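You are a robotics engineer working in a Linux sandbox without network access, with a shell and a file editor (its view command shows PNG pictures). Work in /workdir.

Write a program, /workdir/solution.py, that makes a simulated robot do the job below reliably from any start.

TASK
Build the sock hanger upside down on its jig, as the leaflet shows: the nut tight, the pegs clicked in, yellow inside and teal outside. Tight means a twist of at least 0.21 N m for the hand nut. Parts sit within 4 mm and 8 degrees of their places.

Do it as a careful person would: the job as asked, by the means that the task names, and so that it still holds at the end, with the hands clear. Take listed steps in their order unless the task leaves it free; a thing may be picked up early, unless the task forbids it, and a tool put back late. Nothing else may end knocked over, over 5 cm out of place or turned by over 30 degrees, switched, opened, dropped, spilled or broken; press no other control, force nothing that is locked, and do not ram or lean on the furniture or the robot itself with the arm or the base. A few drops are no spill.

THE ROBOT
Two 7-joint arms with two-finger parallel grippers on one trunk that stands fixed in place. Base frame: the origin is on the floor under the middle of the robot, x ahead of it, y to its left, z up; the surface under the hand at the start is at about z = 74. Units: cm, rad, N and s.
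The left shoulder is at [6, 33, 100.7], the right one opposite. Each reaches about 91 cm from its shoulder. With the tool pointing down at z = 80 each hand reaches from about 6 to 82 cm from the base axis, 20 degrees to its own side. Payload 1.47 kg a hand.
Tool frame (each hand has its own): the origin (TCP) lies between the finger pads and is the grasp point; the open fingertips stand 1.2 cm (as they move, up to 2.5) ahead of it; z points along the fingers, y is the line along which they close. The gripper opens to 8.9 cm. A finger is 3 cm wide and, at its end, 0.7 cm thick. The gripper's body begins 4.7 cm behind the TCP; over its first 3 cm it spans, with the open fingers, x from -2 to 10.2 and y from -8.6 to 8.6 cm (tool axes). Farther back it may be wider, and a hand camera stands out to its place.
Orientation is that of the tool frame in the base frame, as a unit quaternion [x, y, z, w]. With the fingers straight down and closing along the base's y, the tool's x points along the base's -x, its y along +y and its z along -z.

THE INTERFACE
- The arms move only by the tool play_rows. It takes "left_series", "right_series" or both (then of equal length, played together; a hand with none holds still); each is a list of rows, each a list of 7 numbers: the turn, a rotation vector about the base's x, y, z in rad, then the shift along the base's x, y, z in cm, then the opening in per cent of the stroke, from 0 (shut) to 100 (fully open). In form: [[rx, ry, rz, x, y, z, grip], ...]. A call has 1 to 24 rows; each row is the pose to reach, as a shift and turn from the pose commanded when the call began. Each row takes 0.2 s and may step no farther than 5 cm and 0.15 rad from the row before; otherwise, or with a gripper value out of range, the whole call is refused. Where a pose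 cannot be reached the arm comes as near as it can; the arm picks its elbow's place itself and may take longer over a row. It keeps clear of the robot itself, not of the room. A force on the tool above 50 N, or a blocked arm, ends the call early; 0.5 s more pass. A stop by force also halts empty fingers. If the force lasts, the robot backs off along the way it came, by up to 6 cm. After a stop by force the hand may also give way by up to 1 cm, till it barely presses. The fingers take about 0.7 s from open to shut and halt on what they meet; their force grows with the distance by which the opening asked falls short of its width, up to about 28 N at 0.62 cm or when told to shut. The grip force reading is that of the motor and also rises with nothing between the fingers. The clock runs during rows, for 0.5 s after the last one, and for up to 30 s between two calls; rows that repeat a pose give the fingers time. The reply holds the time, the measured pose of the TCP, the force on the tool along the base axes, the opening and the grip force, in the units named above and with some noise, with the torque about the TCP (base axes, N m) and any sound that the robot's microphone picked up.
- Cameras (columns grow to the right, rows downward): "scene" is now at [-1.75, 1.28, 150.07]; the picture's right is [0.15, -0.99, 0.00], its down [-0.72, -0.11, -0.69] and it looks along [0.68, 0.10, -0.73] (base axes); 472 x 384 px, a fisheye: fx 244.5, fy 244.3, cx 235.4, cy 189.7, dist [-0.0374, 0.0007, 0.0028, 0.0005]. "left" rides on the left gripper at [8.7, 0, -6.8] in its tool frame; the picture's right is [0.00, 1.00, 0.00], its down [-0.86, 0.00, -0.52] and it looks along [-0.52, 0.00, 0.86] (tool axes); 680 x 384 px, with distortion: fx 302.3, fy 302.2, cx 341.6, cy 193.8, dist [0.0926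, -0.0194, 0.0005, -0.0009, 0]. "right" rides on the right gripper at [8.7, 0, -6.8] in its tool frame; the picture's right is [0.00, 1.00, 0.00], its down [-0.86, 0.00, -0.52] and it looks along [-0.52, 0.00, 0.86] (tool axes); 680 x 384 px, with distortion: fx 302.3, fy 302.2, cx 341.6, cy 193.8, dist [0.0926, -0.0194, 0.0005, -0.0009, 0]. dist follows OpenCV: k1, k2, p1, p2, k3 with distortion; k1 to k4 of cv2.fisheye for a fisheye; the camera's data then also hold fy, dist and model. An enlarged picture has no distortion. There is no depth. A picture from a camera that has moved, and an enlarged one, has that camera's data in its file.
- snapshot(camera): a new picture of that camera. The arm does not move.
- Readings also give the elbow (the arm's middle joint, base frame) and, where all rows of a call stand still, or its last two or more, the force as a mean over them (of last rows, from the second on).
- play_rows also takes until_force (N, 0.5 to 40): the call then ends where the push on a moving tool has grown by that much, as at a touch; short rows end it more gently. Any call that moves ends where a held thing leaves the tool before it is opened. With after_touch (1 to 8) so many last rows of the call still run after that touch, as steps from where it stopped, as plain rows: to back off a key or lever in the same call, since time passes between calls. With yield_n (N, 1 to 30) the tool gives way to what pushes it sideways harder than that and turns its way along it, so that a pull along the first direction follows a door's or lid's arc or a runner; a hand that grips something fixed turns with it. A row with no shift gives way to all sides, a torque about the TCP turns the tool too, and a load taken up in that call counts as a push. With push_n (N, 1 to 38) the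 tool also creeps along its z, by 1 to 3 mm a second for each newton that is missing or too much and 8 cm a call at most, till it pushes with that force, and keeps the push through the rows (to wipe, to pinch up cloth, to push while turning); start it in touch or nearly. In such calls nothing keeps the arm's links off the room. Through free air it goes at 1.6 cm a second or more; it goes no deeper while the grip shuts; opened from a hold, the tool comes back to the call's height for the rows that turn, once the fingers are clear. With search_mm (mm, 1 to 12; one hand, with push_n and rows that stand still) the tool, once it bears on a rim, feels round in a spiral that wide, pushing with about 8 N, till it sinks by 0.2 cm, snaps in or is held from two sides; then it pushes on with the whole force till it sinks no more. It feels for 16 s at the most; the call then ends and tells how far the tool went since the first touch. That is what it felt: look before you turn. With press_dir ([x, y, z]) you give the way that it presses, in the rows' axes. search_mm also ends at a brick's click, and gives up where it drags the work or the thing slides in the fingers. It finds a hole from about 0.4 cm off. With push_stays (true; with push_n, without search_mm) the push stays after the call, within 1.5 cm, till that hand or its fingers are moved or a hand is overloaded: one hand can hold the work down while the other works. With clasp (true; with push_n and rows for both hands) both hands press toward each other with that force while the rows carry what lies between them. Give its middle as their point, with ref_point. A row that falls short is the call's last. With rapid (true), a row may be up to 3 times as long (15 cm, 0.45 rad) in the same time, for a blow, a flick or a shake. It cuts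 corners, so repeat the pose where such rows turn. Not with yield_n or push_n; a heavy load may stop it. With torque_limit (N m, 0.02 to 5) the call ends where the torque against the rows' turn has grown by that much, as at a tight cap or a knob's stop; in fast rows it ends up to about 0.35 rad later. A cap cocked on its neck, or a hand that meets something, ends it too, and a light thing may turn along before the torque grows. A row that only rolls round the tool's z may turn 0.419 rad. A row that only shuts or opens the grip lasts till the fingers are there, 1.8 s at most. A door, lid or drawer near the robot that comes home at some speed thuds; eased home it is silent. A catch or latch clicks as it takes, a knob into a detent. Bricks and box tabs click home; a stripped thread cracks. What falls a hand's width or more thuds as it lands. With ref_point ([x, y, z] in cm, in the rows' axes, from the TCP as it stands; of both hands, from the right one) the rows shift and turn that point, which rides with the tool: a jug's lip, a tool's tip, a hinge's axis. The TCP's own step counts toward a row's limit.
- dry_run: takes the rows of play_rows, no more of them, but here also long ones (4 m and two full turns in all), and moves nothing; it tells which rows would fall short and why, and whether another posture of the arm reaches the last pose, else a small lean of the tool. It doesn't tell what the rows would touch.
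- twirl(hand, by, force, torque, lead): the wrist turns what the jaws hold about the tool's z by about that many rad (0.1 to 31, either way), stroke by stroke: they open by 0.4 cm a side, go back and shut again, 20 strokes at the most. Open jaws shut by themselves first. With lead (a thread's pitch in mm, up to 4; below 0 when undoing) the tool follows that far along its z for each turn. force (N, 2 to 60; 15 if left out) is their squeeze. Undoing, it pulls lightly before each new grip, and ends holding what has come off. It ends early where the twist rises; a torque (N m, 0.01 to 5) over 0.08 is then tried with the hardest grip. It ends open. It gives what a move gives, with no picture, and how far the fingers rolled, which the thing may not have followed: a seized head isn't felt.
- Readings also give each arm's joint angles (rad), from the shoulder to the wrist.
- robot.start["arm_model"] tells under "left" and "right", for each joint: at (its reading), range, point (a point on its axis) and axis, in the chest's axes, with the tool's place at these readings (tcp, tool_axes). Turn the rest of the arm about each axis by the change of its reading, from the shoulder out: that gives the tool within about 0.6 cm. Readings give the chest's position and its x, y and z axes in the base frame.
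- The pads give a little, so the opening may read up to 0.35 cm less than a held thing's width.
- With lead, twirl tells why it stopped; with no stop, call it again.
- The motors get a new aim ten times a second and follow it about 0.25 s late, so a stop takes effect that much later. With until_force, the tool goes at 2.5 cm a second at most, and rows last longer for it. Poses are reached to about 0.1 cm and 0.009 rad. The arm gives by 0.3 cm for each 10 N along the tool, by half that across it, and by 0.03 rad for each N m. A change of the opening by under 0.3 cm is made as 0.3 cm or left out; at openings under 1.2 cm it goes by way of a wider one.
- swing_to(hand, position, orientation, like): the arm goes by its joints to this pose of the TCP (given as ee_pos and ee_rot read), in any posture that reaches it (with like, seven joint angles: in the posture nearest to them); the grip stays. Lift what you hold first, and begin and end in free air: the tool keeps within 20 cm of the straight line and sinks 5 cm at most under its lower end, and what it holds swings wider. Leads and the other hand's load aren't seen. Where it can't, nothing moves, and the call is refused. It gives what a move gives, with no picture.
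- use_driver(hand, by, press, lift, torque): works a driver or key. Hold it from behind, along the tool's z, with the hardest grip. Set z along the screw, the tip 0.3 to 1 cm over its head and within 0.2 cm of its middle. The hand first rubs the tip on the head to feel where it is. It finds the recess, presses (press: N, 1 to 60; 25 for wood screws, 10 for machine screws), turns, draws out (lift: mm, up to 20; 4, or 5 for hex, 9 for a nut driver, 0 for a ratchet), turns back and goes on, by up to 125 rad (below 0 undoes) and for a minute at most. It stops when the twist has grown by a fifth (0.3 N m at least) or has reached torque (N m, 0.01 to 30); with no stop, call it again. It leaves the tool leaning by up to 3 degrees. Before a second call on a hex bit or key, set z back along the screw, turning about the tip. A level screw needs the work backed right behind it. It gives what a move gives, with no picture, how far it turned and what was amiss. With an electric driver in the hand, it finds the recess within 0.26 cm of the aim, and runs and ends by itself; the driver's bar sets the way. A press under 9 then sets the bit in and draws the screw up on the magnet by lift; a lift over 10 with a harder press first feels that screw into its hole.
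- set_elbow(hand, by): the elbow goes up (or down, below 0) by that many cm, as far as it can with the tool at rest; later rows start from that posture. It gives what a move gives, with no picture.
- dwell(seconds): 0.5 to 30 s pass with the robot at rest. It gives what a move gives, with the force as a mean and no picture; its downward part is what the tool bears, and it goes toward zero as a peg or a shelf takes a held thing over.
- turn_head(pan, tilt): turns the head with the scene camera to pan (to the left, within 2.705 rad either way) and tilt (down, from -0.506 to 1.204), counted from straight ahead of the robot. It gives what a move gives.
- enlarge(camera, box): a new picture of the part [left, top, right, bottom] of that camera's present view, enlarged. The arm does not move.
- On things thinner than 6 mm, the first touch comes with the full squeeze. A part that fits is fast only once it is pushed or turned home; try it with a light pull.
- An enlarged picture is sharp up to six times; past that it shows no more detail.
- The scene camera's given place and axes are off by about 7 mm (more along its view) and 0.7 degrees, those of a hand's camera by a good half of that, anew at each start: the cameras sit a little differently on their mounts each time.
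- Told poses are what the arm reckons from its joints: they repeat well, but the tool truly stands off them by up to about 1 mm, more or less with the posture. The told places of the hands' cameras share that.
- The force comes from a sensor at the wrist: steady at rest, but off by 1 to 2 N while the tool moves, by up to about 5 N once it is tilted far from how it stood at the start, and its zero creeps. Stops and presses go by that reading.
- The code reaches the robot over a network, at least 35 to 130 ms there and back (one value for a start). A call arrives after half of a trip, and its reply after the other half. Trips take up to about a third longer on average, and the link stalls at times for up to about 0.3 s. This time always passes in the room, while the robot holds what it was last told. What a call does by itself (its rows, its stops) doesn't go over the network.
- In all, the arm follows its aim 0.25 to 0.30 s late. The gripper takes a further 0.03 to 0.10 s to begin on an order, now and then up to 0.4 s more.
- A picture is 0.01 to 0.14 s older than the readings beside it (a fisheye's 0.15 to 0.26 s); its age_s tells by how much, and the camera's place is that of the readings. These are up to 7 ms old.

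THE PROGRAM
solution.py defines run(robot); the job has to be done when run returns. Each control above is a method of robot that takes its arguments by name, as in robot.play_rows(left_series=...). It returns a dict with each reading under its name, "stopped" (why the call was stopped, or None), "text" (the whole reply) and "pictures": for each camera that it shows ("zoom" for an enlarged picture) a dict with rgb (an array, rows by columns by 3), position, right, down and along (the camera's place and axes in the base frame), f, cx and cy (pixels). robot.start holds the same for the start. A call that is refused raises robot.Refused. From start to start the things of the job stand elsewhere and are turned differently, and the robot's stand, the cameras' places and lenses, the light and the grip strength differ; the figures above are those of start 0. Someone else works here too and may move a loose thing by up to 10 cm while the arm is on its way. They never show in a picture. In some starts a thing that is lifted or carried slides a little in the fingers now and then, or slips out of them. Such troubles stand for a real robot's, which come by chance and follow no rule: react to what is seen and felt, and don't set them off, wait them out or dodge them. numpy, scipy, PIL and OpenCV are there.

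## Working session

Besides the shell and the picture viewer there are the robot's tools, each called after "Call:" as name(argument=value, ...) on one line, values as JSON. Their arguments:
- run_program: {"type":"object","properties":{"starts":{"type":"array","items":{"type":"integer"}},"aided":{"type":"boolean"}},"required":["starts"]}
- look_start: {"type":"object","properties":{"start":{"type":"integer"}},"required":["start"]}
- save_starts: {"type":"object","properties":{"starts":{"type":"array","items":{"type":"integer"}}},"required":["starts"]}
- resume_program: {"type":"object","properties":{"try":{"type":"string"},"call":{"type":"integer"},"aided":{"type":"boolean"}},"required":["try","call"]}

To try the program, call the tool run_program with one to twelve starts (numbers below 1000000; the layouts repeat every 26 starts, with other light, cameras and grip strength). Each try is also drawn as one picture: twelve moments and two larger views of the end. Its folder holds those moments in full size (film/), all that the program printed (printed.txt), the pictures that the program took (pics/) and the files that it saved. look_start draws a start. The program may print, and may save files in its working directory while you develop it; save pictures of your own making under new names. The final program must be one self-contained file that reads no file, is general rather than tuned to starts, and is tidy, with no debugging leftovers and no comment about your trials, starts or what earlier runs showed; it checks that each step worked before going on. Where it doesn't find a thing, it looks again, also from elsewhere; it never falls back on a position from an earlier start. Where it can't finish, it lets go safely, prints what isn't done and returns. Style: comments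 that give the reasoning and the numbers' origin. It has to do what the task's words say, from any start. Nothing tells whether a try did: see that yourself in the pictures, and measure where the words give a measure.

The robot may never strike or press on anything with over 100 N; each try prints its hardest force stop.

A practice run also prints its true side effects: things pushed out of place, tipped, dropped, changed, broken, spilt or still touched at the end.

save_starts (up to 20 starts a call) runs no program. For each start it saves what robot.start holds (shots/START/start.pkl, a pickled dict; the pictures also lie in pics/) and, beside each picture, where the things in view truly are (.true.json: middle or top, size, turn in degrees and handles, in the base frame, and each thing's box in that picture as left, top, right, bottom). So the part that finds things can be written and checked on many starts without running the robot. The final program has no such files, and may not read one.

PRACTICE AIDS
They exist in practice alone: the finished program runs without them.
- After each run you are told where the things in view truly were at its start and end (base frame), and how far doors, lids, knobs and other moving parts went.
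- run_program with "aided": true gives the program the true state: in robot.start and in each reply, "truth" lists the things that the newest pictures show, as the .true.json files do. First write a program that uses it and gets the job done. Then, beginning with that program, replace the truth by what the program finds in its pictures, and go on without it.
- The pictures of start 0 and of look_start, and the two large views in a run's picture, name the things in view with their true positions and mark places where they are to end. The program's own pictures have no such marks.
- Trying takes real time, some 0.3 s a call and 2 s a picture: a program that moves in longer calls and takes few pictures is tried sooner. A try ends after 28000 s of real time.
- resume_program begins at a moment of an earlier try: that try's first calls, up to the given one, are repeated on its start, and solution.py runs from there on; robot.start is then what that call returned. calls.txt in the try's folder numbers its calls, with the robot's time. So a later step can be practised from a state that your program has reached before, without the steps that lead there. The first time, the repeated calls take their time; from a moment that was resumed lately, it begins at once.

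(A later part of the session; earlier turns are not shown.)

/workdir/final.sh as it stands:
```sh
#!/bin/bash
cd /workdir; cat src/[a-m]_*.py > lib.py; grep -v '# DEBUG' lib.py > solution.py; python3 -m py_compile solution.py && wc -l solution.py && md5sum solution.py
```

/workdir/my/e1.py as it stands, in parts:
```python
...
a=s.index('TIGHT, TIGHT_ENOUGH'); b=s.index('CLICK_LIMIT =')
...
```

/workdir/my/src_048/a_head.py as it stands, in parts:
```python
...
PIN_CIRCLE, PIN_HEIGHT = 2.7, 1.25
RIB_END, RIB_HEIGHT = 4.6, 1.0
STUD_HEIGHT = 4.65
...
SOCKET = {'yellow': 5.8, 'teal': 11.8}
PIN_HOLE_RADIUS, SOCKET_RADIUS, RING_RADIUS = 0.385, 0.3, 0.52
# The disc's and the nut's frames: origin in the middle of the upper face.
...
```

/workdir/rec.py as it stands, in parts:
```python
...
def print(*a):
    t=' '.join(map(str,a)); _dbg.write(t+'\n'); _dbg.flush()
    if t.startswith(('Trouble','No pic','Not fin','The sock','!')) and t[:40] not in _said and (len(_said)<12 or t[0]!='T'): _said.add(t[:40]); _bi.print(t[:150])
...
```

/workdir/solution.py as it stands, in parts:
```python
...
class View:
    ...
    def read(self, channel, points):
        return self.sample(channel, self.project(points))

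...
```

```bash
cd /workdir && cat src/g_bench.py
```

```text
# ---------------------------------------------------------------- what stands where
BAR_SEATS = [turn(z=k * np.pi / 3) @ shift(PIN_CIRCLE, 0, BAR_HEIGHT) for k in range(6)]
NEEDED = {BAR: 6, DISC: 1, NUT: 1, PEGS['yellow']: 6, PEGS['teal']: 6}          # in the leaflet's order


class Bench:
    """Everything on the table, as it was last seen."""

    def __init__(self, centre, leaflet):
        self.jig, self.hub, self.leaflet = shift(*centre), shift(*centre), leaflet
        self.rack, self.slots = None, rack_slots()
        self.rack_lost = True
        self.loose = []
        self.sightings = {kind: [] for kind in PEGS.values()}                             # of dropped pegs, since one was last touched
        self.upset = False                           # whether a part may have been dropped or knocked over
        self.bumps = []                              # places where something unseen was in the way
        self.traces = []                             # places to look at first for what is missing, the last one first
        self.filled = {kind: set() for kind in NEEDED}
        self.swing = np.zeros(6)                     # each bar's turn about its pin; the ribs leave it 4 degrees either way

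    def seat(self, kind, k):
        if kind in (DISC, NUT):
            return self.hub @ shift(z=BAR_HEIGHT + DISC_HEIGHT + NUT_HEIGHT * (kind is NUT))
        bar = self.hub @ BAR_SEATS[k] @ turn(z=self.swing[k])
        return bar if kind is BAR else bar @ shift(SOCKET[kind.tint], 0, -PEG_PLUG)

    def fitted(self, *kinds):
        return [Part(kind, self.seat(kind, k)) for kind in kinds or NEEDED for k in sorted(self.filled[kind])]

    def racked(self):
        return [Part(PEGS[tint], self.rack @ slot) for slot, tint in self.slots] if self.rack is not None else []

    def holes(self):
        """The rack's empty holes."""
        return [self.rack @ hole for hole, _ in rack_slots() if all(distance(hole, taken) > 1 for taken, _ in self.slots)]

    def supply(self, kind):
        return [part for part in self.loose + ([] if self.rack_lost else self.racked()) if part.kind is kind]

    def lacking(self, kind):
        return NEEDED[kind] - len(self.filled[kind])

    def take(self, part):
        if part in self.loose:
            self.sightings[part.kind] = []
        self.loose = [other for other in self.loose if other is not part]
        self.filled[part.kind] -= {k for k in self.filled[part.kind] if distance(self.seat(part.kind, k), part.pose) < 1e-6}
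        if self.rack is not None:
            self.slots = [(slot, tint) for slot, tint in self.slots if distance(self.rack @ slot, part.pose) > 1e-6]

    def lay(self, part):
        """Notes a part that has been put down; a peg that stands is in the rack, and a bar falls from an edge onto a side."""
        if part.kind in PEGS.values() and part.upright:
            self.slots.append((inverse(self.rack) @ part.pose, part.kind.tint))
        elif part.kind is BAR:
            level = carry(part.pose, BAR.corners)[:, 2].min()
            self.loose.append(Part(BAR, BAR.resting(part.middle, turn(z=heading(part.pose)) @ BAR.nearest_lie(part.pose), level)))
        else:
            self.loose.append(part)

    def legs(self):
        return [Box(self.jig, (-JIG_LEG[0], y - JIG_LEG[2], TABLE - JIG_TOP), (JIG_LEG[0], y + JIG_LEG[2], -JIG_THICK))
                for y in (-JIG_LEG[1], JIG_LEG[1])]

    def furniture(self):
        """The jig's plate and legs, the hub with its pins and its stud, the leaflet and the rack's board."""
        centre = self.jig[:3, 3]
        solids = [Drum(centre, JIG_RADIUS, JIG_TOP - JIG_THICK, JIG_TOP - 0.15), Drum(centre, RIB_END, JIG_TOP, JIG_TOP + PIN_HEIGHT),
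                  Drum(centre, NUT_BORE, JIG_TOP, JIG_TOP + STUD_HEIGHT), Easel(self.leaflet), *self.legs()]
        if self.rack is not None:
            solids.append(Box(self.rack, BOARD.low, BOARD.high))
        return solids

    def solids(self, but=None):
        parts = [part for part in self.loose + self.racked() + self.fitted() if but is None or distance(part.pose, but.pose) > 1e-6]
        return self.furniture() + [solid for part in parts for solid in part.solids()]

    def vacant(self, kind, pose, gap, but=()):
        """Whether the middle line of a part at this pose keeps the gap to loose parts and to places that were found blocked."""
        solids = [solid for part in self.loose if part not in but for solid in part.solids()]
        return clearance(carry(pose, kind.spine), solids + [Drum(bump, 1, bump[2] - 1, bump[2] + 1) for bump in self.bumps]).min() > gap

    # ---- what hides what
    def hanger_pieces(self, *kinds):
        return [piece for part in self.fitted(*kinds) for piece in part.pieces()]

    def leaflet_piece(self):
        half = LEAFLET_WIDTH / 2 + 0.7
        return carry(self.leaflet, np.vstack([grid([-0.7, LEAFLET_DEPTH], [-half, half], [0]),
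                                              grid([LEAFLET_SETBACK - 0.7, LEAFLET_DEPTH], [-half, half], [LEAFLET_HEIGHT])]))

    def rack_view(self, view):
        """The picture without the pegs in the rack."""
        return view.behind([piece for part in self.racked() for piece in part.pieces()])

    def table_view(self, view):
        """The picture without what the jig, the hanger and the leaflet hide of the table."""
        legs = [carry(leg.pose, grid(*zip(-leg.half, leg.half))) for leg in self.legs()]
        return view.behind([carry(self.jig, barrel(JIG_RADIUS, -JIG_THICK, 0, 48)), self.leaflet_piece(), *legs, *self.hanger_pieces()])

    def plate_view(self, view, kind):
        """The picture without what could pass for this kind of part on the jig's plate; the hub has the disc's colour."""
        hub = [carry(self.hub, barrel(HUB_RADIUS + 0.2, 0, PIN_HEIGHT))] if kind is DISC else []
        return view.behind([*hub, carry(self.hub, barrel(0.7, 0, STUD_HEIGHT)), *self.hanger_pieces()])

    def sighting(self, view, kind):
        """The picture as to a dropped peg: its colour counts where it is not that of a known peg, a socket's ring or the leaflet."""
        known = [piece for part in self.racked() + self.fitted(kind) + self.loose if part.kind is kind for piece in part.pieces()]
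        rings = [carry(self.seat(kind, k), barrel(RING_RADIUS, PEG_PLUG, PEG_PLUG)) for k in self.filled[BAR]]
        explained = view.behind([*known, *rings, self.leaflet_piece()], pixels_for(view, self.jig[:3, 3], 0.3)).hidden
        over = self.rack_view(self.plate_view(view, kind))
        return Sighting(self.table_view(over), over, cv2.morphologyEx(view.tint(kind.tint), cv2.MORPH_CLOSE, np.ones((3, 3))) * (1 - explained))

    # ---- keeping track
    def scan(self, view):
        """Checks the known loose parts that this picture should show, forgets those that have gone, and adds new ones."""
        levels = [level for level in (JIG_TOP, TABLE) if view.eye[2] > level + 4]
        if JIG_TOP in levels:
            self.notice_spin(view)
        table = self.table_view(view)
        self.scan_rack(table)
        table = self.rack_view(table)

        def seen(kind, level):
            return table if level < JIG_TOP else self.plate_view(view, kind)

        for part in list(self.loose):
            there = seen(part.kind, part.middle[2])
            close = np.linalg.norm(part.middle - view.eye) < max(part.range, 40) and view.eye[2] > part.middle[2] + 3.5
            if close and there.shows(carry(part.pose, part.kind.face)).mean() > 0.5:
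                self.loose.remove(part)
                again = None if part.kind in PEGS.values() else spot_again(there, part)
                self.loose += [again] if again else []
        for kind in (BAR, DISC, NUT):
            for level in levels if self.lacking(kind) else ():
                there = seen(kind, level).behind([piece for part in self.loose if part.kind is kind for piece in part.pieces()])
                for part in spot(there, kind, level, self.upset):
                    self.add(self.bed(there, part) if kind is BAR else part)
        for kind in () if self.rack_lost else PEGS.values():
            while len(self.supply(kind)) < self.lacking(kind) and self.find_stray(view, kind):
                pass

    def find_stray(self, view, kind):
        """Looks for a peg that is neither in its place in the rack nor on the hanger, and tells whether it found one."""
        sightings, holes, solids = self.sightings[kind][-2:] + [self.sighting(view, kind)], self.holes(), self.solids()
        found = (spot_stray(sightings, kind, patch, solids, np.array(holes)[:, :3, 3]) for patch in sightings[-1].patches()[:3])
        part = next((part for part in found if part and np.linalg.norm(part.middle - self.jig[:3, 3]) < 62), None)
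        if part is None:
            return False
        self.sightings[kind] = sightings
        hole = min(holes, key=lambda hole: distance(hole, part.pose))
        if part.pose[2, 2] > np.cos(0.1) and distance(hole, part.pose) < 0.7:
            self.lay(Part(kind, shift(*hole[:3, 3]) @ turn(z=heading(part.pose))))
        else:
            self.loose.append(part)
        return True

    def bed(self, view, bar):
        """A bar is sighted as if on the bare table or plate; this lifts it, along the line of sight, onto what it lies on."""
        middle, spine, solids = bar.middle, carry(bar.pose, BAR.spine), self.solids(but=bar)
        if clearance(spine, solids).min() > 0.1 or clearance(spine, self.legs()).min() < 0.1:
            return bar
        rise, tilt = grid(np.arange(0, 3.5, 0.15), sorted(np.linspace(-0.45, 0.45, 13), key=abs)).T
        poses = (shifts(middle + rise[:, None] * (view.eye - middle) / (view.eye - middle)[2])
                 @ turns(tilt[:, None] * unit(np.cross(UP, spine[-1] - spine[0]))) @ shift(*-middle) @ bar.pose)
        clear = clearance(carry(poses, BAR.spine), solids).min(-1) > 0.45
        return clear.any() and settle(view, BAR, poses[clear.argmax()], 0.7) or bar

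    def add(self, part):
        """Takes up a new sighting if a part can lie there; where there are too many, the oldest sighting is stale."""
        away = np.linalg.norm((part.middle - self.jig[:3, 3])[:2])
        if away > (JIG_RADIUS if part.middle[2] > JIG_TOP else 62) or clearance(part.middle[None], self.furniture())[0] < 0.2:
            return
        self.loose = [other for other in self.loose if np.linalg.norm(other.middle - part.middle) > 1.5] + [part]
        if len(self.supply(part.kind)) > self.lacking(part.kind):
            self.loose.remove(next(other for other in self.loose if other.kind is part.kind))

    def scan_rack(self, view):
        """Follows the rack, looks for it anew if it is not where it was, and strikes off pegs that have left it."""
        if not self.slots:
            return
        if self.rack is not None and np.linalg.norm(self.rack[:3, 3] - view.eye) < 45 and view.shows(carry(self.rack, 4 * spokes(12))).mean() > 0.5:
            self.rack_lost = not self.fit_rack(view)
            if self.rack_lost:
                self.traces.append(self.rack[:3, 3])
            for part in () if self.rack_lost else self.racked():
                if plainly_missing(view, part.kind, part.pose):
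                    self.take(part)
                    self.traces.append(part.middle)
        if self.rack_lost:
            rack, share = spot_rack(view, self.slots)
            if share > 0.8:
                self.rack, self.rack_lost = rack, False
                self.fit_rack(view)
            elif share > 0.2:
                self.traces.append(rack[:3, 3])

    def fit_rack(self, view):
        """Tells whether the rack is about where it was, by its pegs or its board, and if so takes in where exactly."""
        pegs = [(slot, PEGS[tint]) for slot, tint in self.slots if view.shows(carry(self.rack @ slot, PEGS[tint].face)).mean() > 0.7]

        def edges(view, pose):
            return [kind.outline(view, pose @ slot).moved(slot) for slot, kind in pegs]

        rack, _ = fit([view], edges, self.rack, [0.5, 0.5, 0, 0, 0, 0.04], (0.6, 0.25, 0.12))
        if sum(looks_like(view, kind, rack @ slot) for slot, kind in pegs) > 0.7 * len(pegs):
            self.rack = rack
            return True
        return fit([self.rack_view(view)], BOARD.edges, self.rack, [0.1, 0.1, 0, 0, 0, 0.01], (0.4, 0.25))[1][0] > 0.6

    def notice_spin(self, view):
        """The hub spins at a touch. Each point that is shown votes for the heading that puts a bar on a white strip."""
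        bars = [inverse(self.hub) @ self.seat(BAR, k) for k in self.filled[BAR]]
        if not bars:
            return
        view, angles = view.behind(self.hanger_pieces(DISC, NUT, *PEGS.values())), np.linspace(-0.5, 0.5, 101)
        along = np.r_[np.arange(0.8, 5, 0.5), np.arange(6.8, 11, 0.5)]                    # not on the hole and the rings
        tracks = np.array([carry(self.hub @ turns(angles[:, None] * UP), np.vstack([carry(bar, grid(along, [y], [z])) for bar in bars]))
                           for y, z in ((0, 0), (-1.6, -0.7), (1.6, -0.7))])
        white = view.read(whiteness(view), tracks)
        votes = ((np.clip(white[0] - white[1:].max(0), 0, 0.25) * 8 - 1) * view.shows(tracks).all(0)).sum(1)
        votes = gaussian_filter1d(votes, 3, mode='nearest')
        if votes.max() > max(votes[50], 0) + 8:
            self.hub = self.hub @ turn(z=angles[votes.argmax()])

    def confirm(self, view, kind, k):
        """Tells whether the picture settles that the part is on its seat or is not; if it is not, the seat counts as free."""
        pose = self.seat(kind, k)
        ring = [carry(pose, barrel(RING_RADIUS + 0.4, PEG_PLUG, PEG_PLUG))] if kind in PEGS.values() else []      # it has the peg's colour
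        view = view.behind(self.hanger_pieces(DISC, NUT)) if kind is BAR else view
        if plainly_missing(view.behind(ring), kind, pose):
            self.filled[kind].remove(k)
            self.traces.append(pose[:3, 3])
        return k not in self.filled[kind] or looks_like(view, kind, pose)

    def follow_hub(self, view):
        """Measures the hub anew, by its rim and by the bars on it: it spins at a touch, and has a millimetre of play.

        The disc hides the ribs, so the hub's heading is taken to be the one that most bars agree on.
        Gives how much too high the hub seemed to be.
        """
        self.notice_spin(view)
        bars = {k: inverse(self.hub) @ self.seat(BAR, k) for k in self.filled[BAR]}
        rim_view, bar_view = view.behind(self.hanger_pieces()), view.behind(self.hanger_pieces(DISC, NUT, *PEGS.values()))

        def bar_edges(view, pose):
            found = [BAR.outline(view, pose), *RINGS.values()]
            return [edge.only(bar_view.shows(carry(pose, edge.points)) & (edge.points[:, 0] > 2.5)) for edge in found]

        def edges(view, pose):
            return [edge.moved(bar) for bar in bars.values() for edge in bar_edges(view, pose @ bar)] + rims(rim_view, pose)

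        hub, _ = fit([view], edges, self.jig @ turn(z=heading(self.hub)), [0.2, 0.2, 0.12, 0, 0, 0.05 if bars else 0], (0.5, 0.2, 0.12))
        for k, bar in bars.items():
            if (bar_edges(view, hub @ bar)[0].points[:, 0] > 6).sum() >= 8:
                pose, shares = fit([view], bar_edges, hub @ bar, [0, 0, 0, 0, 0, 0.04], (0.7, 0.25, 0.12))
                self.swing[k] += heading(inverse(hub @ bar) @ pose) * (shares[0] > 0.6)
        common = np.median(self.swing[list(bars)]) if bars else 0.0
        self.swing[list(bars)] -= common
        # A turn of the hub moves a bar's outer half a third more than the same turn about its pin.
        self.hub = shift(z=JIG_TOP - hub[2, 3]) @ hub @ turn(z=0.75 * common)
        return hub[2, 3] - JIG_TOP
```

```bash
cd /workdir && cat src/h_plan.py
```

```text
# ---------------------------------------------------------------- how to take a part and where to put it
APPROACH = 4.5                                       # from here the camera has the whole part between the open fingers
HOVER = {BAR: 3.2, DISC: 5.0, NUT: 3.6, **dict.fromkeys(PEGS.values(), 3.2)}

# Plain grasps come before awkward ones; at last those are tried whose lean and swing lie between the usual steps.
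TIERS = [(2.0, 0, 0), (4.0, 0, 0), (6.0, 0, 0)] + [(np.inf, *between) for between in grid([0, -0.05, 0.05], [0, -0.05, 0.05])]

Grasp = namedtuple('Grasp', 'tool held width opening cost')       # held is the part's pose in the tool frame
Target = namedtuple('Target', 'seat pose cost')                   # seat is None for a place to rest and take it anew
Plan = namedtuple('Plan', 'hand part grasp way_out target')


def grasps(part, dearest, more_lean=0.0, more_swing=0.0):
    """The ways to take a part with the fingers closing level, up to a cost, as a Grasp of arrays.

    A leaning tool holds with the lower corner of its fingertips. Beside the jig's rim or at the end of the arm's reach
    a part is held off the pads' middle (by side), or taken askew (by swing), so that the closing fingers turn it square.
    """
    kind, found = part.kind, []
    leans, swings = 0.15 * np.arange(-7, 8), 0.15 * (np.zeros(1) if kind in (DISC, NUT) else np.arange(-6, 7))
    ways = grid(leans + more_lean, (0, np.pi), swings + more_swing, (1.7, 1.0), [0] if kind is BAR else np.arange(-3, 4) * 0.42)
    costs = abs(ways) @ [1.5, 0, 4, 0, 1.5] + 2 * (ways[:, 2] != 0) + 1.2 * (1.7 - ways[:, 3])
    floor = carry(part.pose, kind.corners)[:, 2].min()
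    for point, axis, width, bite, cost in kind.pinches:
        point, across = carry(part.pose, [point])[0], part.pose[:3, :3] @ axis
        if abs(across[2]) > 0.35:
            continue
        down = unit(across * across[2] - UP)
        frame = np.eye(4)
        frame[:3, :3] = np.column_stack([np.cross(across, down), across, down])
        # Where the pinched point lies on the 3 cm wide pad: off its middle, and in from its tip.
        bite, sine, cosine = min(bite, point[2] - floor - 0.28), np.sin(ways[:, 0]), np.cos(ways[:, 0])
        off = np.sign(sine) * np.maximum(np.minimum(3 * abs(sine), 1.0), 1.5 - (bite - 0.1 * cosine) / (abs(sine) + 1e-6)) + ways[:, 4]
        depth = (bite - 1.5 * abs(sine) + off * sine) / cosine
        openings = width / np.cos(ways[:, 2]) + 2.4 * abs(np.tan(ways[:, 2])) + ways[:, 3]
        fits = (abs(off) < 1.3) & (depth > 0.08) & (openings < STROKE + 0.15) & (cost + costs < dearest)
        if not fits.any():
            continue
        lean, flip, swing = ways[fits, :3].T
        square = frame @ turns(flip[:, None] * UP) @ turns(lean[:, None] * Y) @ shifts(
            np.column_stack([off[fits], 0 * lean, depth[fits] - tip_ahead(width)]))
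        found.append(Grasp(shift(*point) @ turns(swing[:, None] * UP) @ square, inverse(shift(*point) @ square) @ part.pose,
                           np.full(len(lean), width), np.minimum(openings[fits], STROKE), cost + costs[fits]))
    return Grasp(*map(np.concatenate, zip(*found))) if found else None


def seats(bench, kind, shoulder, parts=()):
    """The free seats for these parts. Round ones go on at any spin, and pegs best with their levers along the bar, as in the leaflet.

    Those far from the shoulder are filled first, while there is still a choice among the parts; those beside the rack
    last, since a peg there stands in the way of taking the others.
    """
    targets, racked = [], [part.middle for part in bench.racked()] if kind in PEGS.values() else []
    for k in sorted(set(range(NEEDED[kind])) - bench.filled[kind]):
        seat = Part(kind, bench.seat(kind, k))
        far = max(0, np.linalg.norm((seat.middle - shoulder)[:2]) - 64)
        close = max([0] + [14 - np.linalg.norm((seat.middle - peg)[:2]) for peg in racked])
        for spin in ([0] if kind is BAR else np.arange(12) * np.pi / 6) if bench.vacant(kind, seat.pose, 0.7, parts) else ():
            across = kind in PEGS.values() and abs(np.sin(spin)) > 0.1
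            targets.append(Target(k, seat.pose @ turn(z=spin), 5.0 * across - 0.2 * far + 0.15 * close))
    return targets


def free_places(bench, kind, poses, cost, gap):
    """Targets at those poses that the part can come down on with this gap to everything but what it is to rest on."""
    solids, rises = bench.solids(), np.arange(gap + 1, 9)[:, None, None] * UP
    return [Target(None, pose, cost) for pose in poses if clearance(carry(pose, kind.skin) + rises, solids).min() > gap]


def between_bars(bench, kind, radius, turned):
    """Poses on the jig's plate in each gap between the bars' seats where nothing lies, turned so from the outward direction."""
    gaps = [bench.jig @ turn(z=heading(bench.hub) + (k + 0.5) * np.pi / 3) @ shift(radius) for k in range(6)]
    poses = [kind.resting(gap[:3, 3], turn(z=heading(gap)) @ pose, JIG_TOP) for gap in gaps for pose in turned]
    return [pose for pose in poses if bench.vacant(kind, pose, 2.2)]


def rests(bench, kind):
    """The rack's empty holes for a peg; for the other parts, places on the jig's plate, which both hands reach."""
    if kind in PEGS.values():
        return free_places(bench, kind, [hole @ turn(z=spin) for hole in bench.holes() for spin in np.arange(12) * np.pi / 6], 6.0, 1.0)
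    spins = [turn(z=spin) for spin in np.arange(0, 2 * np.pi, np.pi if kind is BAR else np.pi / 3)]
    return [Target(None, pose, 6.0) for pose in between_bars(bench, kind, 12.3 if kind is BAR else 11.3, spins)]


def tipping_places(bench, bar):
    """For a bar that has rolled: set down on an edge, 1.07 rad back toward upright, it falls the rest of a quarter turn.

    It would fall back from less than 0.86 rad. Its held end and the lower finger have to be beyond the plate's rim.
    """
    roll = np.arctan2(bar.pose[2, 1], bar.pose[2, 2])
    rolls = [angle - 1.07 * np.sign(angle) for angle in (roll, roll - 2 * np.pi * np.sign(roll)) if abs(angle) < np.pi + 0.5]
    return [Target(None, pose, 6.0) for pose in between_bars(bench, BAR, 13.2, [turn(z=end) @ turn(x=roll) for end in (0, np.pi) for roll in rolls])]


def clearings(bench, kind, pose):
    """Free places on the table on both sides of the jig, for a part to lie there on the side that is undermost in this pose."""
    lie = kind.nearest_lie(pose)
    poses = [kind.resting(bench.jig[:2, 3] + offset, turn(z=spin) @ lie, TABLE)
             for offset in grid([-8, -2, 4, 10], [-38, -32, -26, 26, 32, 38]) for spin in np.arange(8) * np.pi / 4]
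    solids = bench.solids()
    return [Target(None, pose, 9.0) for pose in poses if clearance(carry(pose, kind.skin) + 4 * UP, solids).min() > 4 and bench.vacant(kind, pose, 0.5)]


def hold_cost(kind, held):
    """How ill each hold suits the part's seat."""
    tool = inverse(held)
    if kind is BAR:
        # Held far from its hole, a bar turns in the fingers when it meets the pin. The camera sees most from the hole's side.
        tips = carry(tool, [(0, 0, tip_ahead(BAR_WIDTH))])[..., 0, 0]
        return np.where(tips > 9, np.inf, 0.8 * (tool[..., 0, 0] > 0))
    if kind is NUT:
        # The wrist turns it about the tool's axis.
        return np.where((tool[..., 2, 2] > -np.cos(0.07)) | (np.linalg.norm(held[..., :2, 3], axis=-1) > 0.4), np.inf, 0)
    if kind is DISC:
        return np.zeros(held.shape[:-2])
    return np.where(carry(tool, [(0, 0, tip_ahead(PEG_THICK))])[..., 0, 2] < 2.8, np.inf, 0)       # a peg is pushed home by its jaws


def reach_cost(slack):
    """The arm follows to within 0.1 cm of full stretch, but grows soft in the last half cm."""
    return np.where(slack > 0.12, 0.3 * np.maximum(0, 4 - slack) + 8 * np.maximum(0, 0.7 - slack), np.inf)


def put_costs(hand, kind, tools, helds, targets):
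    """What it costs to bring each hold from its tool pose to each target; infinite where the arm does not reach."""
    ends = np.array([target.pose for target in targets]) @ inverse(helds)[:, None]
    slack = np.minimum(hand.slack(ends), hand.slack(shift(z=HOVER[kind] + 3) @ ends))
    costs = np.array([target.cost for target in targets]) + reach_cost(slack - 0.3) + hand.effort(tools[:, None], ends)
    costs += np.where([target.seat is not None for target in targets], hold_cost(kind, helds)[:, None], 0)
    return np.where(ends[..., 2, 2] < -0.42, costs, np.inf)


def tips_over(tool):
    """Whether one finger is under the part, as when a bar is set on its edge."""
    return abs(tool[2, 1]) > 0.7


def release_opening(tool, width):
    return width + (2.4 if tips_over(tool) else 1.2)


def can_put(hand, held, width, target, solids, least=0.0):
    """Whether the hand has room to come down on the target and to open there."""
    tool = target.pose @ inverse(held)
    return hand.room(shifts(np.array([0, 1.5, 3, 5, 8])[:, None] * UP) @ tool, release_opening(tool, width), solids).min() > least


def way_in(tool):
    """The poses by which a hand comes down from above and then goes along its fingers to this one."""
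    ready = tool @ shift(z=-APPROACH)
    return np.vstack([shifts(np.array([9, 5, 2])[:, None] * UP) @ ready, ready @ shifts(np.linspace(0, APPROACH, 4)[:, None] * UP)])


def way_out(hand, part, grasp, solids):
    """The poses by which hand and part get to where they can rise freely, as from under the jig's rim; None if there are none."""
    if hand.room(way_in(grasp.tool), grasp.opening, solids).min() < 0:
        return None
    load = carry(grasp.tool @ grasp.held, part.kind.skin)
    racked = part.kind in PEGS.values() and part.upright
    first = UP * (PEG_PLUG + 0.25 if racked else 0.3)
    gap = clearance(load + first, solids).min()
    if gap < 0.1 and np.linalg.norm(turn_between(grasp.tool @ grasp.held, part.pose)) > 0.01:
        return None                                  # the closing fingers would turn it against something
    backs = [-far * grasp.tool[:3, 2] for far in (3, 6, 9)]
    for aside in [UP, 2.5 * UP] + backs + [far * ray + rise * UP for far in (1.5, 3, 5, 8, 11) for rise in (1.5, 3.5) for ray in spokes(12)]:
        offsets = first + np.vstack([line(0 * UP, aside), aside + line(UP, 8 * UP)])
        gaps, path = clearance(load + offsets[:, None], solids).min(1), shifts(offsets) @ grasp.tool
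        if gaps.min() > min(gap - 0.02, 0.35) and gaps[-9:].min() > 0.6 and hand.slack(path).min() > 0:
            room = hand.room(path, grasp.width, solids)
            tight = np.flatnonzero(room[-8:] < 0.3)
            if room.min() > 0:
                return [path[0], path[-9], *path[-8:][tight[-1:]]]
    return None


def hidden_share(eyes, points, solids):
    """For each eye, the share of the points that the solids hide from it."""
    return (clearance(np.linspace(points + 0.5 * UP, eyes[..., None, :], 25)[1:], solids).min(0) < 0.1).mean(-1)


def nearest_shoulder(hands, parts):
    return min((hand.shoulder for hand in hands), key=lambda shoulder: sum(np.linalg.norm(part.middle - shoulder) for part in parts))


def open_grasps(part, tier, solids):
    """The grasps of a tier, less those that a few of the hand's points already rule out."""
    grasp = grasps(part, *tier)
    if grasp is None:
        return None
    openings, free = grasp.opening.round(1), np.zeros(len(grasp.cost), bool)
    for opening in np.unique(openings):
        free[openings == opening] = clearance(carry(grasp.tool[openings == opening], hand_points(opening)[0][::7]), solids).min(-1) > 0.2
    return Grasp(*(field[free] for field in grasp)) if free.any() else None


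def shun_cost(tools, shunned):
    """Tool poses within about 3 cm and 0.35 rad of one that has failed are avoided, and ruled out after a second failure."""
    failures = sum((np.exp(-((tools - pose)[:, :3] ** 2 * [4, 4, 4, 0.1]).sum((1, 2))) for pose in shunned), np.zeros(len(tools)))
    return np.where(failures > 1.2, np.inf, 3 * failures)


def plan_transfer(bench, hands, parts, targets, tier, shunned=(), useful=lambda target: True):
    """The cheapest way to take one of the parts to one of the useful targets, or None.

    Reach is weighed for all ways at once; room takes longer and is checked in the order of cost.
    """
    ways, solids = [], {part: bench.solids(but=part) for part in parts}
    for part in parts if targets else ():
        grasp = open_grasps(part, tier, solids[part])
        for hand in hands if grasp else ():
            slack = np.min([hand.slack(tool) for tool in (grasp.tool, grasp.tool @ shift(z=-APPROACH), shift(z=8) @ grasp.tool)], 0)
            cost = grasp.cost + shun_cost(grasp.tool, shunned) + reach_cost(slack) + hand.effort(hand.pose, grasp.tool) + 0.6 * hand.parked
            reached = np.argsort(cost)[:min((cost < tier[0] + 3).sum(), 1500)]
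            costs = cost[reached, None] + put_costs(hand, part.kind, grasp.tool[reached], grasp.held[reached], targets)
            ways += [(row.min(), hand, part, Grasp(*(field[k] for field in grasp)), row) for k, row in zip(reached, costs)]
    best = (np.inf, None)
    for least, hand, part, grasp, row in sorted(ways, key=lambda way: way[0]):
        if least >= best[0]:
            break
        out = way_out(hand, part, grasp, solids[part])
        if out and hidden_share((grasp.tool @ shift(z=-APPROACH) @ hand.mount)[:3, 3], carry(part.pose, part.kind.face), solids[part]) > 0.5:
            row = row + 3                            # the last look would not show the part
        for index in np.argsort(row) if out else ():
            if row[index] < best[0] and can_put(hand, grasp.held, grasp.width, targets[index], solids[part]) and useful(targets[index]):
                best = row[index], Plan(hand, part, grasp, out, targets[index])
    return best[1]


def leads_on(bench, hands, kind, tier, onward):
    """A test of whether a part that is put on a target can be taken from there to one of the onward(part) targets."""
    verdicts = {}

    def useful(target):
        key, part = target.pose.tobytes(), Part(kind, target.pose)
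        if key not in verdicts:
            verdicts[key] = target.seat is not None or plan_transfer(bench, hands, [part], onward(part), tier)
        return verdicts[key]

    return useful


def plan_next(bench, hands, parts, shunned):
    """For each tier of grasps the direct way comes before the one by a resting place; a clearing is the last resort."""
    kind = parts[0].kind
    goals, stops = seats(bench, kind, nearest_shoulder(hands, parts), parts), rests(bench, kind)
    rolled = [part for part in parts if kind is BAR and not part.upright]
    to_seat = leads_on(bench, hands, kind, TIERS[0], lambda part: goals)
    to_stop = leads_on(bench, hands, kind, (8.0, 0, 0), lambda part: tipping_places(bench, part) if kind is BAR and not part.upright else goals + stops)
    for tier in TIERS:
        plan = plan_transfer(bench, hands, parts, goals, tier, shunned) or plan_transfer(bench, hands, parts, stops, tier, shunned, to_seat)
        for part in rolled:
            plan = plan or plan_transfer(bench, hands, [part], tipping_places(bench, part), tier, shunned)
        for part in parts if tier[0] == np.inf else ():
            plan = plan or plan_transfer(bench, hands, [part], clearings(bench, kind, part.pose), tier, shunned, to_stop)
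        if plan:
            return plan
    return None


def plan_lift(bench, hands, shunned):
    """The way to take the disc off again, straight up and clear of the stud, and to lay it aside."""
    disc, = bench.fitted(DISC)
    for targets in (rests(bench, DISC), clearings(bench, DISC, disc.pose)):
        plan = plan_transfer(bench, hands, [disc], targets, TIERS[0], shunned)
        if plan:
            return plan._replace(way_out=[shift(z=HOVER[DISC]) @ plan.grasp.tool])
    raise DeadEnd('the disc cannot be taken off to get at a bar')


def fingertips_on(part, solids):
    """Tool poses with the shut fingertips on a lying part, the plainest first; a leaning tool bears with their lowest, rounded edge.

    They hold best on the part's middle line and on its broad face; off a peg's thin levers they slide.
    """
    lean, roll, bearing = grid([0, 0.25, 0.5, 0.75, 0.95, 1.12], np.arange(8) * np.pi / 4, np.arange(24) * np.pi / 12).T
    tips = turns(bearing[:, None] * UP) @ turns(lean[:, None] * Y) @ turns(roll[:, None] * UP) @ FINGERS_DOWN
    tips = tips @ shifts(np.sign(tips[:, 2, :3].round(6)) * [1.4, 0.65, tip_ahead(0) - 0.15])
    spine, top = carry(part.pose, part.kind.spine)[1:-1], carry(part.pose, part.kind.skin)[:, 2].max()
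    across, best = unit(np.cross(UP, spine[-1] - spine[0])), carry(part.pose, [5.2 * UP])[0] if part.kind in PEGS.values() else part.middle
    points = np.vstack([spine[::len(spine) // 8 + 1] + aside * across for aside in (0, -0.3, 0.3)])
    point_costs = 0.25 * np.linalg.norm(points - best, axis=1) + 2 * abs((points - best) @ across)
    costs = (np.where((lean == 0) & (roll > 0), np.inf, lean + 0.5 * abs(np.sin(roll)))[:, None] + point_costs).ravel()
    tools = (shifts(points + (top - part.middle[2]) * UP) @ tips[:, None]).reshape(-1, 4, 4)[np.argsort(costs)[:np.isfinite(costs).sum()]]
    return tools[clearance(carry(tools, hand_points(0)[0][::7]), solids).min(-1) > 0.05]


def plan_drag(bench, hands, part, shunned):
    """For a lying part that no grasp gets at: a hand, its pose with the shut fingertips on the part, and the way to draw it.

    The best way ends with most free space over and round the part. The hand feels its way in, so it may use up its gaps.
    """
    solids, spine, skin = bench.solids(but=part), carry(part.pose, part.kind.spine), carry(part.pose, part.kind.skin)
    ways = np.vstack([far * spokes(24) for far in (2.5, 5, 8)])
    paths = np.linspace(0 * ways, ways, 9, axis=1)
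    sides = np.vstack([skin, *(spine + aside * unit(np.cross(UP, spine[-1] - spine[0])) for aside in (-0.6, 0.6))])
    gaps = clearance(sides + 0.4 * UP + paths[:, :, None], solids).min(-1)
    space = np.minimum(clearance(spine + ways[:, None, None] + np.arange(2, 12, 2)[:, None, None] * UP, solids), 4).mean((1, 2))
    stays = np.linalg.norm((part.middle + ways - bench.jig[:3, 3])[:, :2], axis=1) < (JIG_RADIUS - 1.5 if part.middle[2] > JIG_TOP else 45)
    costs = np.where((gaps.min(1) > np.minimum(gaps[:, 0] - 0.1, 0.2)) & stays, 0.04 * np.linalg.norm(ways, axis=1) - space, np.inf)
    tools = fingertips_on(part, solids)
    tools = tools[shun_cost(tools, shunned) < 1.5]
    for hand in sorted(hands, key=lambda hand: np.linalg.norm(hand.shoulder - part.middle)):
        reached = tools[np.minimum(hand.slack(tools), hand.slack(tools @ shift(z=-APPROACH))) > 1]
        free = list(itertools.islice((tool for tool in reached if hand.room(way_in(tool), 0, solids).min() > -0.15), 60))
        for k in np.argsort(costs)[:min(np.isfinite(costs).sum(), 16)]:
            for tool in free:
                path = shifts(np.vstack([paths[k], ways[k] + 3 * UP])) @ tool
                if hand.slack(path).min() > 0.5 and hand.room(path, 0, solids).min() > -0.15:
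                    return hand, tool, ways[k]
    return None


def plan_put(bench, hand, kind, held, targets, useful=lambda target: True):
    """The best target for what the hand holds as it does now, or None; the fingers' gap may be used up for that."""
    costs = put_costs(hand, kind, hand.pose[None], held[None], targets)[0] if targets else []
    reached, solids = [targets[k] for k in np.argsort(costs) if np.isfinite(costs[k])], bench.solids()
    return next((target for target in reached if can_put(hand, held, hand.span, target, solids, -0.22) and useful(target)), None)


def vantage(bench, hands, points, far, screens, last_eye):
    """A hand and a tool pose from which its camera sees most of the points past the screens, from this far, and not as last time."""
    tilt, bearing, roll = grid([0.1, 0.35, 0.6, 0.85], np.arange(12) * np.pi / 6, np.arange(12) * np.pi / 6).T
    # The fingers hide the lower third of the picture, so the camera aims 0.15 rad under the points.
    cameras = (shift(*points.mean(0)) @ turns(bearing[:, None] * UP) @ turns(tilt[:, None] * Y) @ turns(roll[:, None] * UP)
               @ shift(z=far) @ turn(x=np.pi - 0.15))
    demerit = 5 * hidden_share(cameras[:, :3, 3], points, screens) + 1.5 * np.exp(-((cameras[:, :3, 3] - last_eye) ** 2).sum(1) / 10 ** 2)
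    ways = []
    for hand in hands:
        tools = cameras @ inverse(hand.mount)
        costs = demerit + tilt + (1 + tools[:, 2, 2]) * 3 + 2 * hand.effort(hand.pose, tools) + 0.3 * hand.parked
        ways += [(cost, hand, tool) for cost, tool, slack in zip(costs, tools, hand.slack(tools)) if slack > 2 and tool[2, 2] < -0.65]
    solids = bench.solids()
    for _, hand, tool in sorted(ways, key=lambda way: way[0]):
        if hand.room(tool[None], STROKE, solids)[0] > 2.5:
            return hand, tool
    return None, None
```

```bash
cd /workdir && python3 - <<'EOF'
import re,glob
for f in sorted(glob.glob('src/*.py')):
    s=open(f).read().strip('\n')+'\n'
    if not f.endswith('i_job.py'): s+='\n\n'
    open(f,'w').write(s)
EOF
./final.sh && python3 - <<'EOF'
import re,ast
s=open('/workdir/solution.py').read()
print('triple blanks',len(re.findall(r'\n\n\n\n',s)), 'max line',max(map(len,s.split('\n'))))
t=ast.parse(s)
names=[n.id for n in ast.walk(t) if isinstance(n,ast.Name) and isinstance(n.ctx,ast.Load)]+[n.attr for n in ast.walk(t) if isinstance(n,ast.Attribute) and isinstance(n.ctx,ast.Load)]
for n in ast.walk(t):
    if isinstance(n,(ast.FunctionDef,ast.ClassDef)) and n.name not in names and not n.name.startswith('__'): print('unused def',n.name)
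for n in t.body:
    if isinstance(n,ast.Assign):
        for x in ast.walk(n):
            if isinstance(x,ast.Name) and isinstance(x.ctx,ast.Store) and x.id not in names: print('unused const',x.id)
for f in ast.walk(t):
    if isinstance(f,ast.FunctionDef):
        st={x.id for x in ast.walk(f) if isinstance(x,ast.Name) and isinstance(x.ctx,ast.Store)}|{a.arg for a in f.args.args}
        ld={x.id for x in ast.walk(f) if isinstance(x,ast.Name) and isinstance(x.ctx,ast.Load)}
        u=st-ld-{'_','self','cls'}
        if u: print(f.name,u)
EOF
```

```text
2450 solution.py
dfcd5501d6ebbf45d81d0cce9b8327c8  solution.py
triple blanks 0 max line 160
unused def run
unused const RIB_HEIGHT
unused const SOCKET_RADIUS
leaflet_edges {'view', 'pose'}
```

```bash
cd /workdir && sed -i 's/^RIB_END, RIB_HEIGHT = 4.6, 1.0/RIB_END = 4.6/; s/^PIN_HOLE_RADIUS, SOCKET_RADIUS, RING_RADIUS = 0.385, 0.3, 0.52/PIN_HOLE_RADIUS, RING_RADIUS = 0.385, 0.52/' src/a_head.py && grep -n "RIB_\|SOCKET_RADIUS" src/*.py rec.py mock.py; ./final.sh && cp solution.py my/final_048.py && cat mock.py | head -40
```

```text
src/a_head.py:23:RIB_END = 4.6
src/g_bench.py:68:        solids = [Drum(centre, JIG_RADIUS, JIG_TOP - JIG_THICK, JIG_TOP - 0.15), Drum(centre, RIB_END, JIG_TOP, JIG_TOP + PIN_HEIGHT),
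2450 solution.py
f5073ccb831fa86f53c05cdfd84ee98c  solution.py
from dev import *
import types,time,sys
lay=pickle.load(open('my/lay.pkl','rb')); sc=pickle.load(open('my/scene.pkl','rb'))
def bench_of(s,hd=0.3):
    st=pickle.load(open(f'shots/{s}/start.pkl','rb')); rb=types.SimpleNamespace(start=st)
    hub,lf=sc[s]; hub=np.r_[hub[:2]-[.3,0],JIG_TOP]; B=Bench(hub,lf); B.hub=B.hub@turn(z=hd); B.slots=[]; pegs=[]
    for t in lay[s][1]:
        c=np.array(t['centre']); p=shift(*c)@turn(z=np.radians(t['yaw']))
        if 'arm' in t['name']: B.loose.append(Part(BAR,p@shift(-6.2,0,.7)))
        elif 'disc' in t['name']: B.loose.append(Part(DISC,p@shift(z=.8)))
        elif 'nut' in t['name']: B.loose.append(Part(NUT,p@shift(z=.7)))
        elif 'peg' in t['name']: pegs.append((p@shift(z=-3.6),t['name'].split()[0]))
    best=None
    for f in (0,np.pi):
        for sl,n in rack_slots():
            if n!=pegs[0][1]: continue
            R=pegs[0][0]@turn(z=f)@inverse(sl)
            e=sum(min(distance(R@q,p) for q,m in rack_slots() if m==k) for p,k in pegs)
            if best is None or e<best[0]: best=e,R
    B.rack=best[1]; B.rack[2,3]=PEG_IN_RACK; B.slots=rack_slots(); B.rack_lost=False
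    return [Hand(rb,'left'),Hand(rb,'right')],B
if __name__=='__main__':
  for s in map(int,sys.argv[1:]):
    hands,B=bench_of(s,0.3+s); o=[]; t0=time.time()
    for kind in NEEDED:
        while B.lacking(kind) and B.supply(kind):
            t=time.time()
            P=plan_next(B,hands,B.supply(kind),())
            if P is None: o.append(f'!!{kind.name}x{len(B.supply(kind))}'); break
            B.take(P.part); g=P.grasp; P.hand.pose=shift(z=6)@P.target.pose@inverse(g.held)
            for h in hands: h.parked=h is not P.hand
            lean=np.arccos(min(1,-g.tool[2,2])); sw=np.linalg.norm(turn_between(g.tool@g.held,P.part.pose)); aside=np.linalg.norm((P.way_out[1]-g.tool)[:2,3])
            x=inverse(g.held)@[0,0,2.5,1]
            o.append(kind.name[0]+P.hand.side[0].upper()+(f'l{lean:.2f}' if lean>.01 else '')+(f's{sw:.1f}' if sw>.01 else '')+(f'a{aside:.0f}' if aside>.01 else '')+('X' if abs(g.held[1,1])<.5 and 'peg' in kind.name else '')+('>rest' if P.target.seat is None else '*' if 'peg' in kind.name and abs(np.sin(heading(P.target.pose)-heading(B.hub)-P.target.seat*np.pi/3))>.1 else '')+(f'({time.time()-t:.0f}s)' if time.time()-t>3 else ''))
            if P.target.seat is None: B.loose.append(Part(kind,P.target.pose))
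            else: B.filled[kind].add(P.target.seat)
    print(s,' '.join(o),'%.0fs'%(time.time()-t0),flush=True)
```

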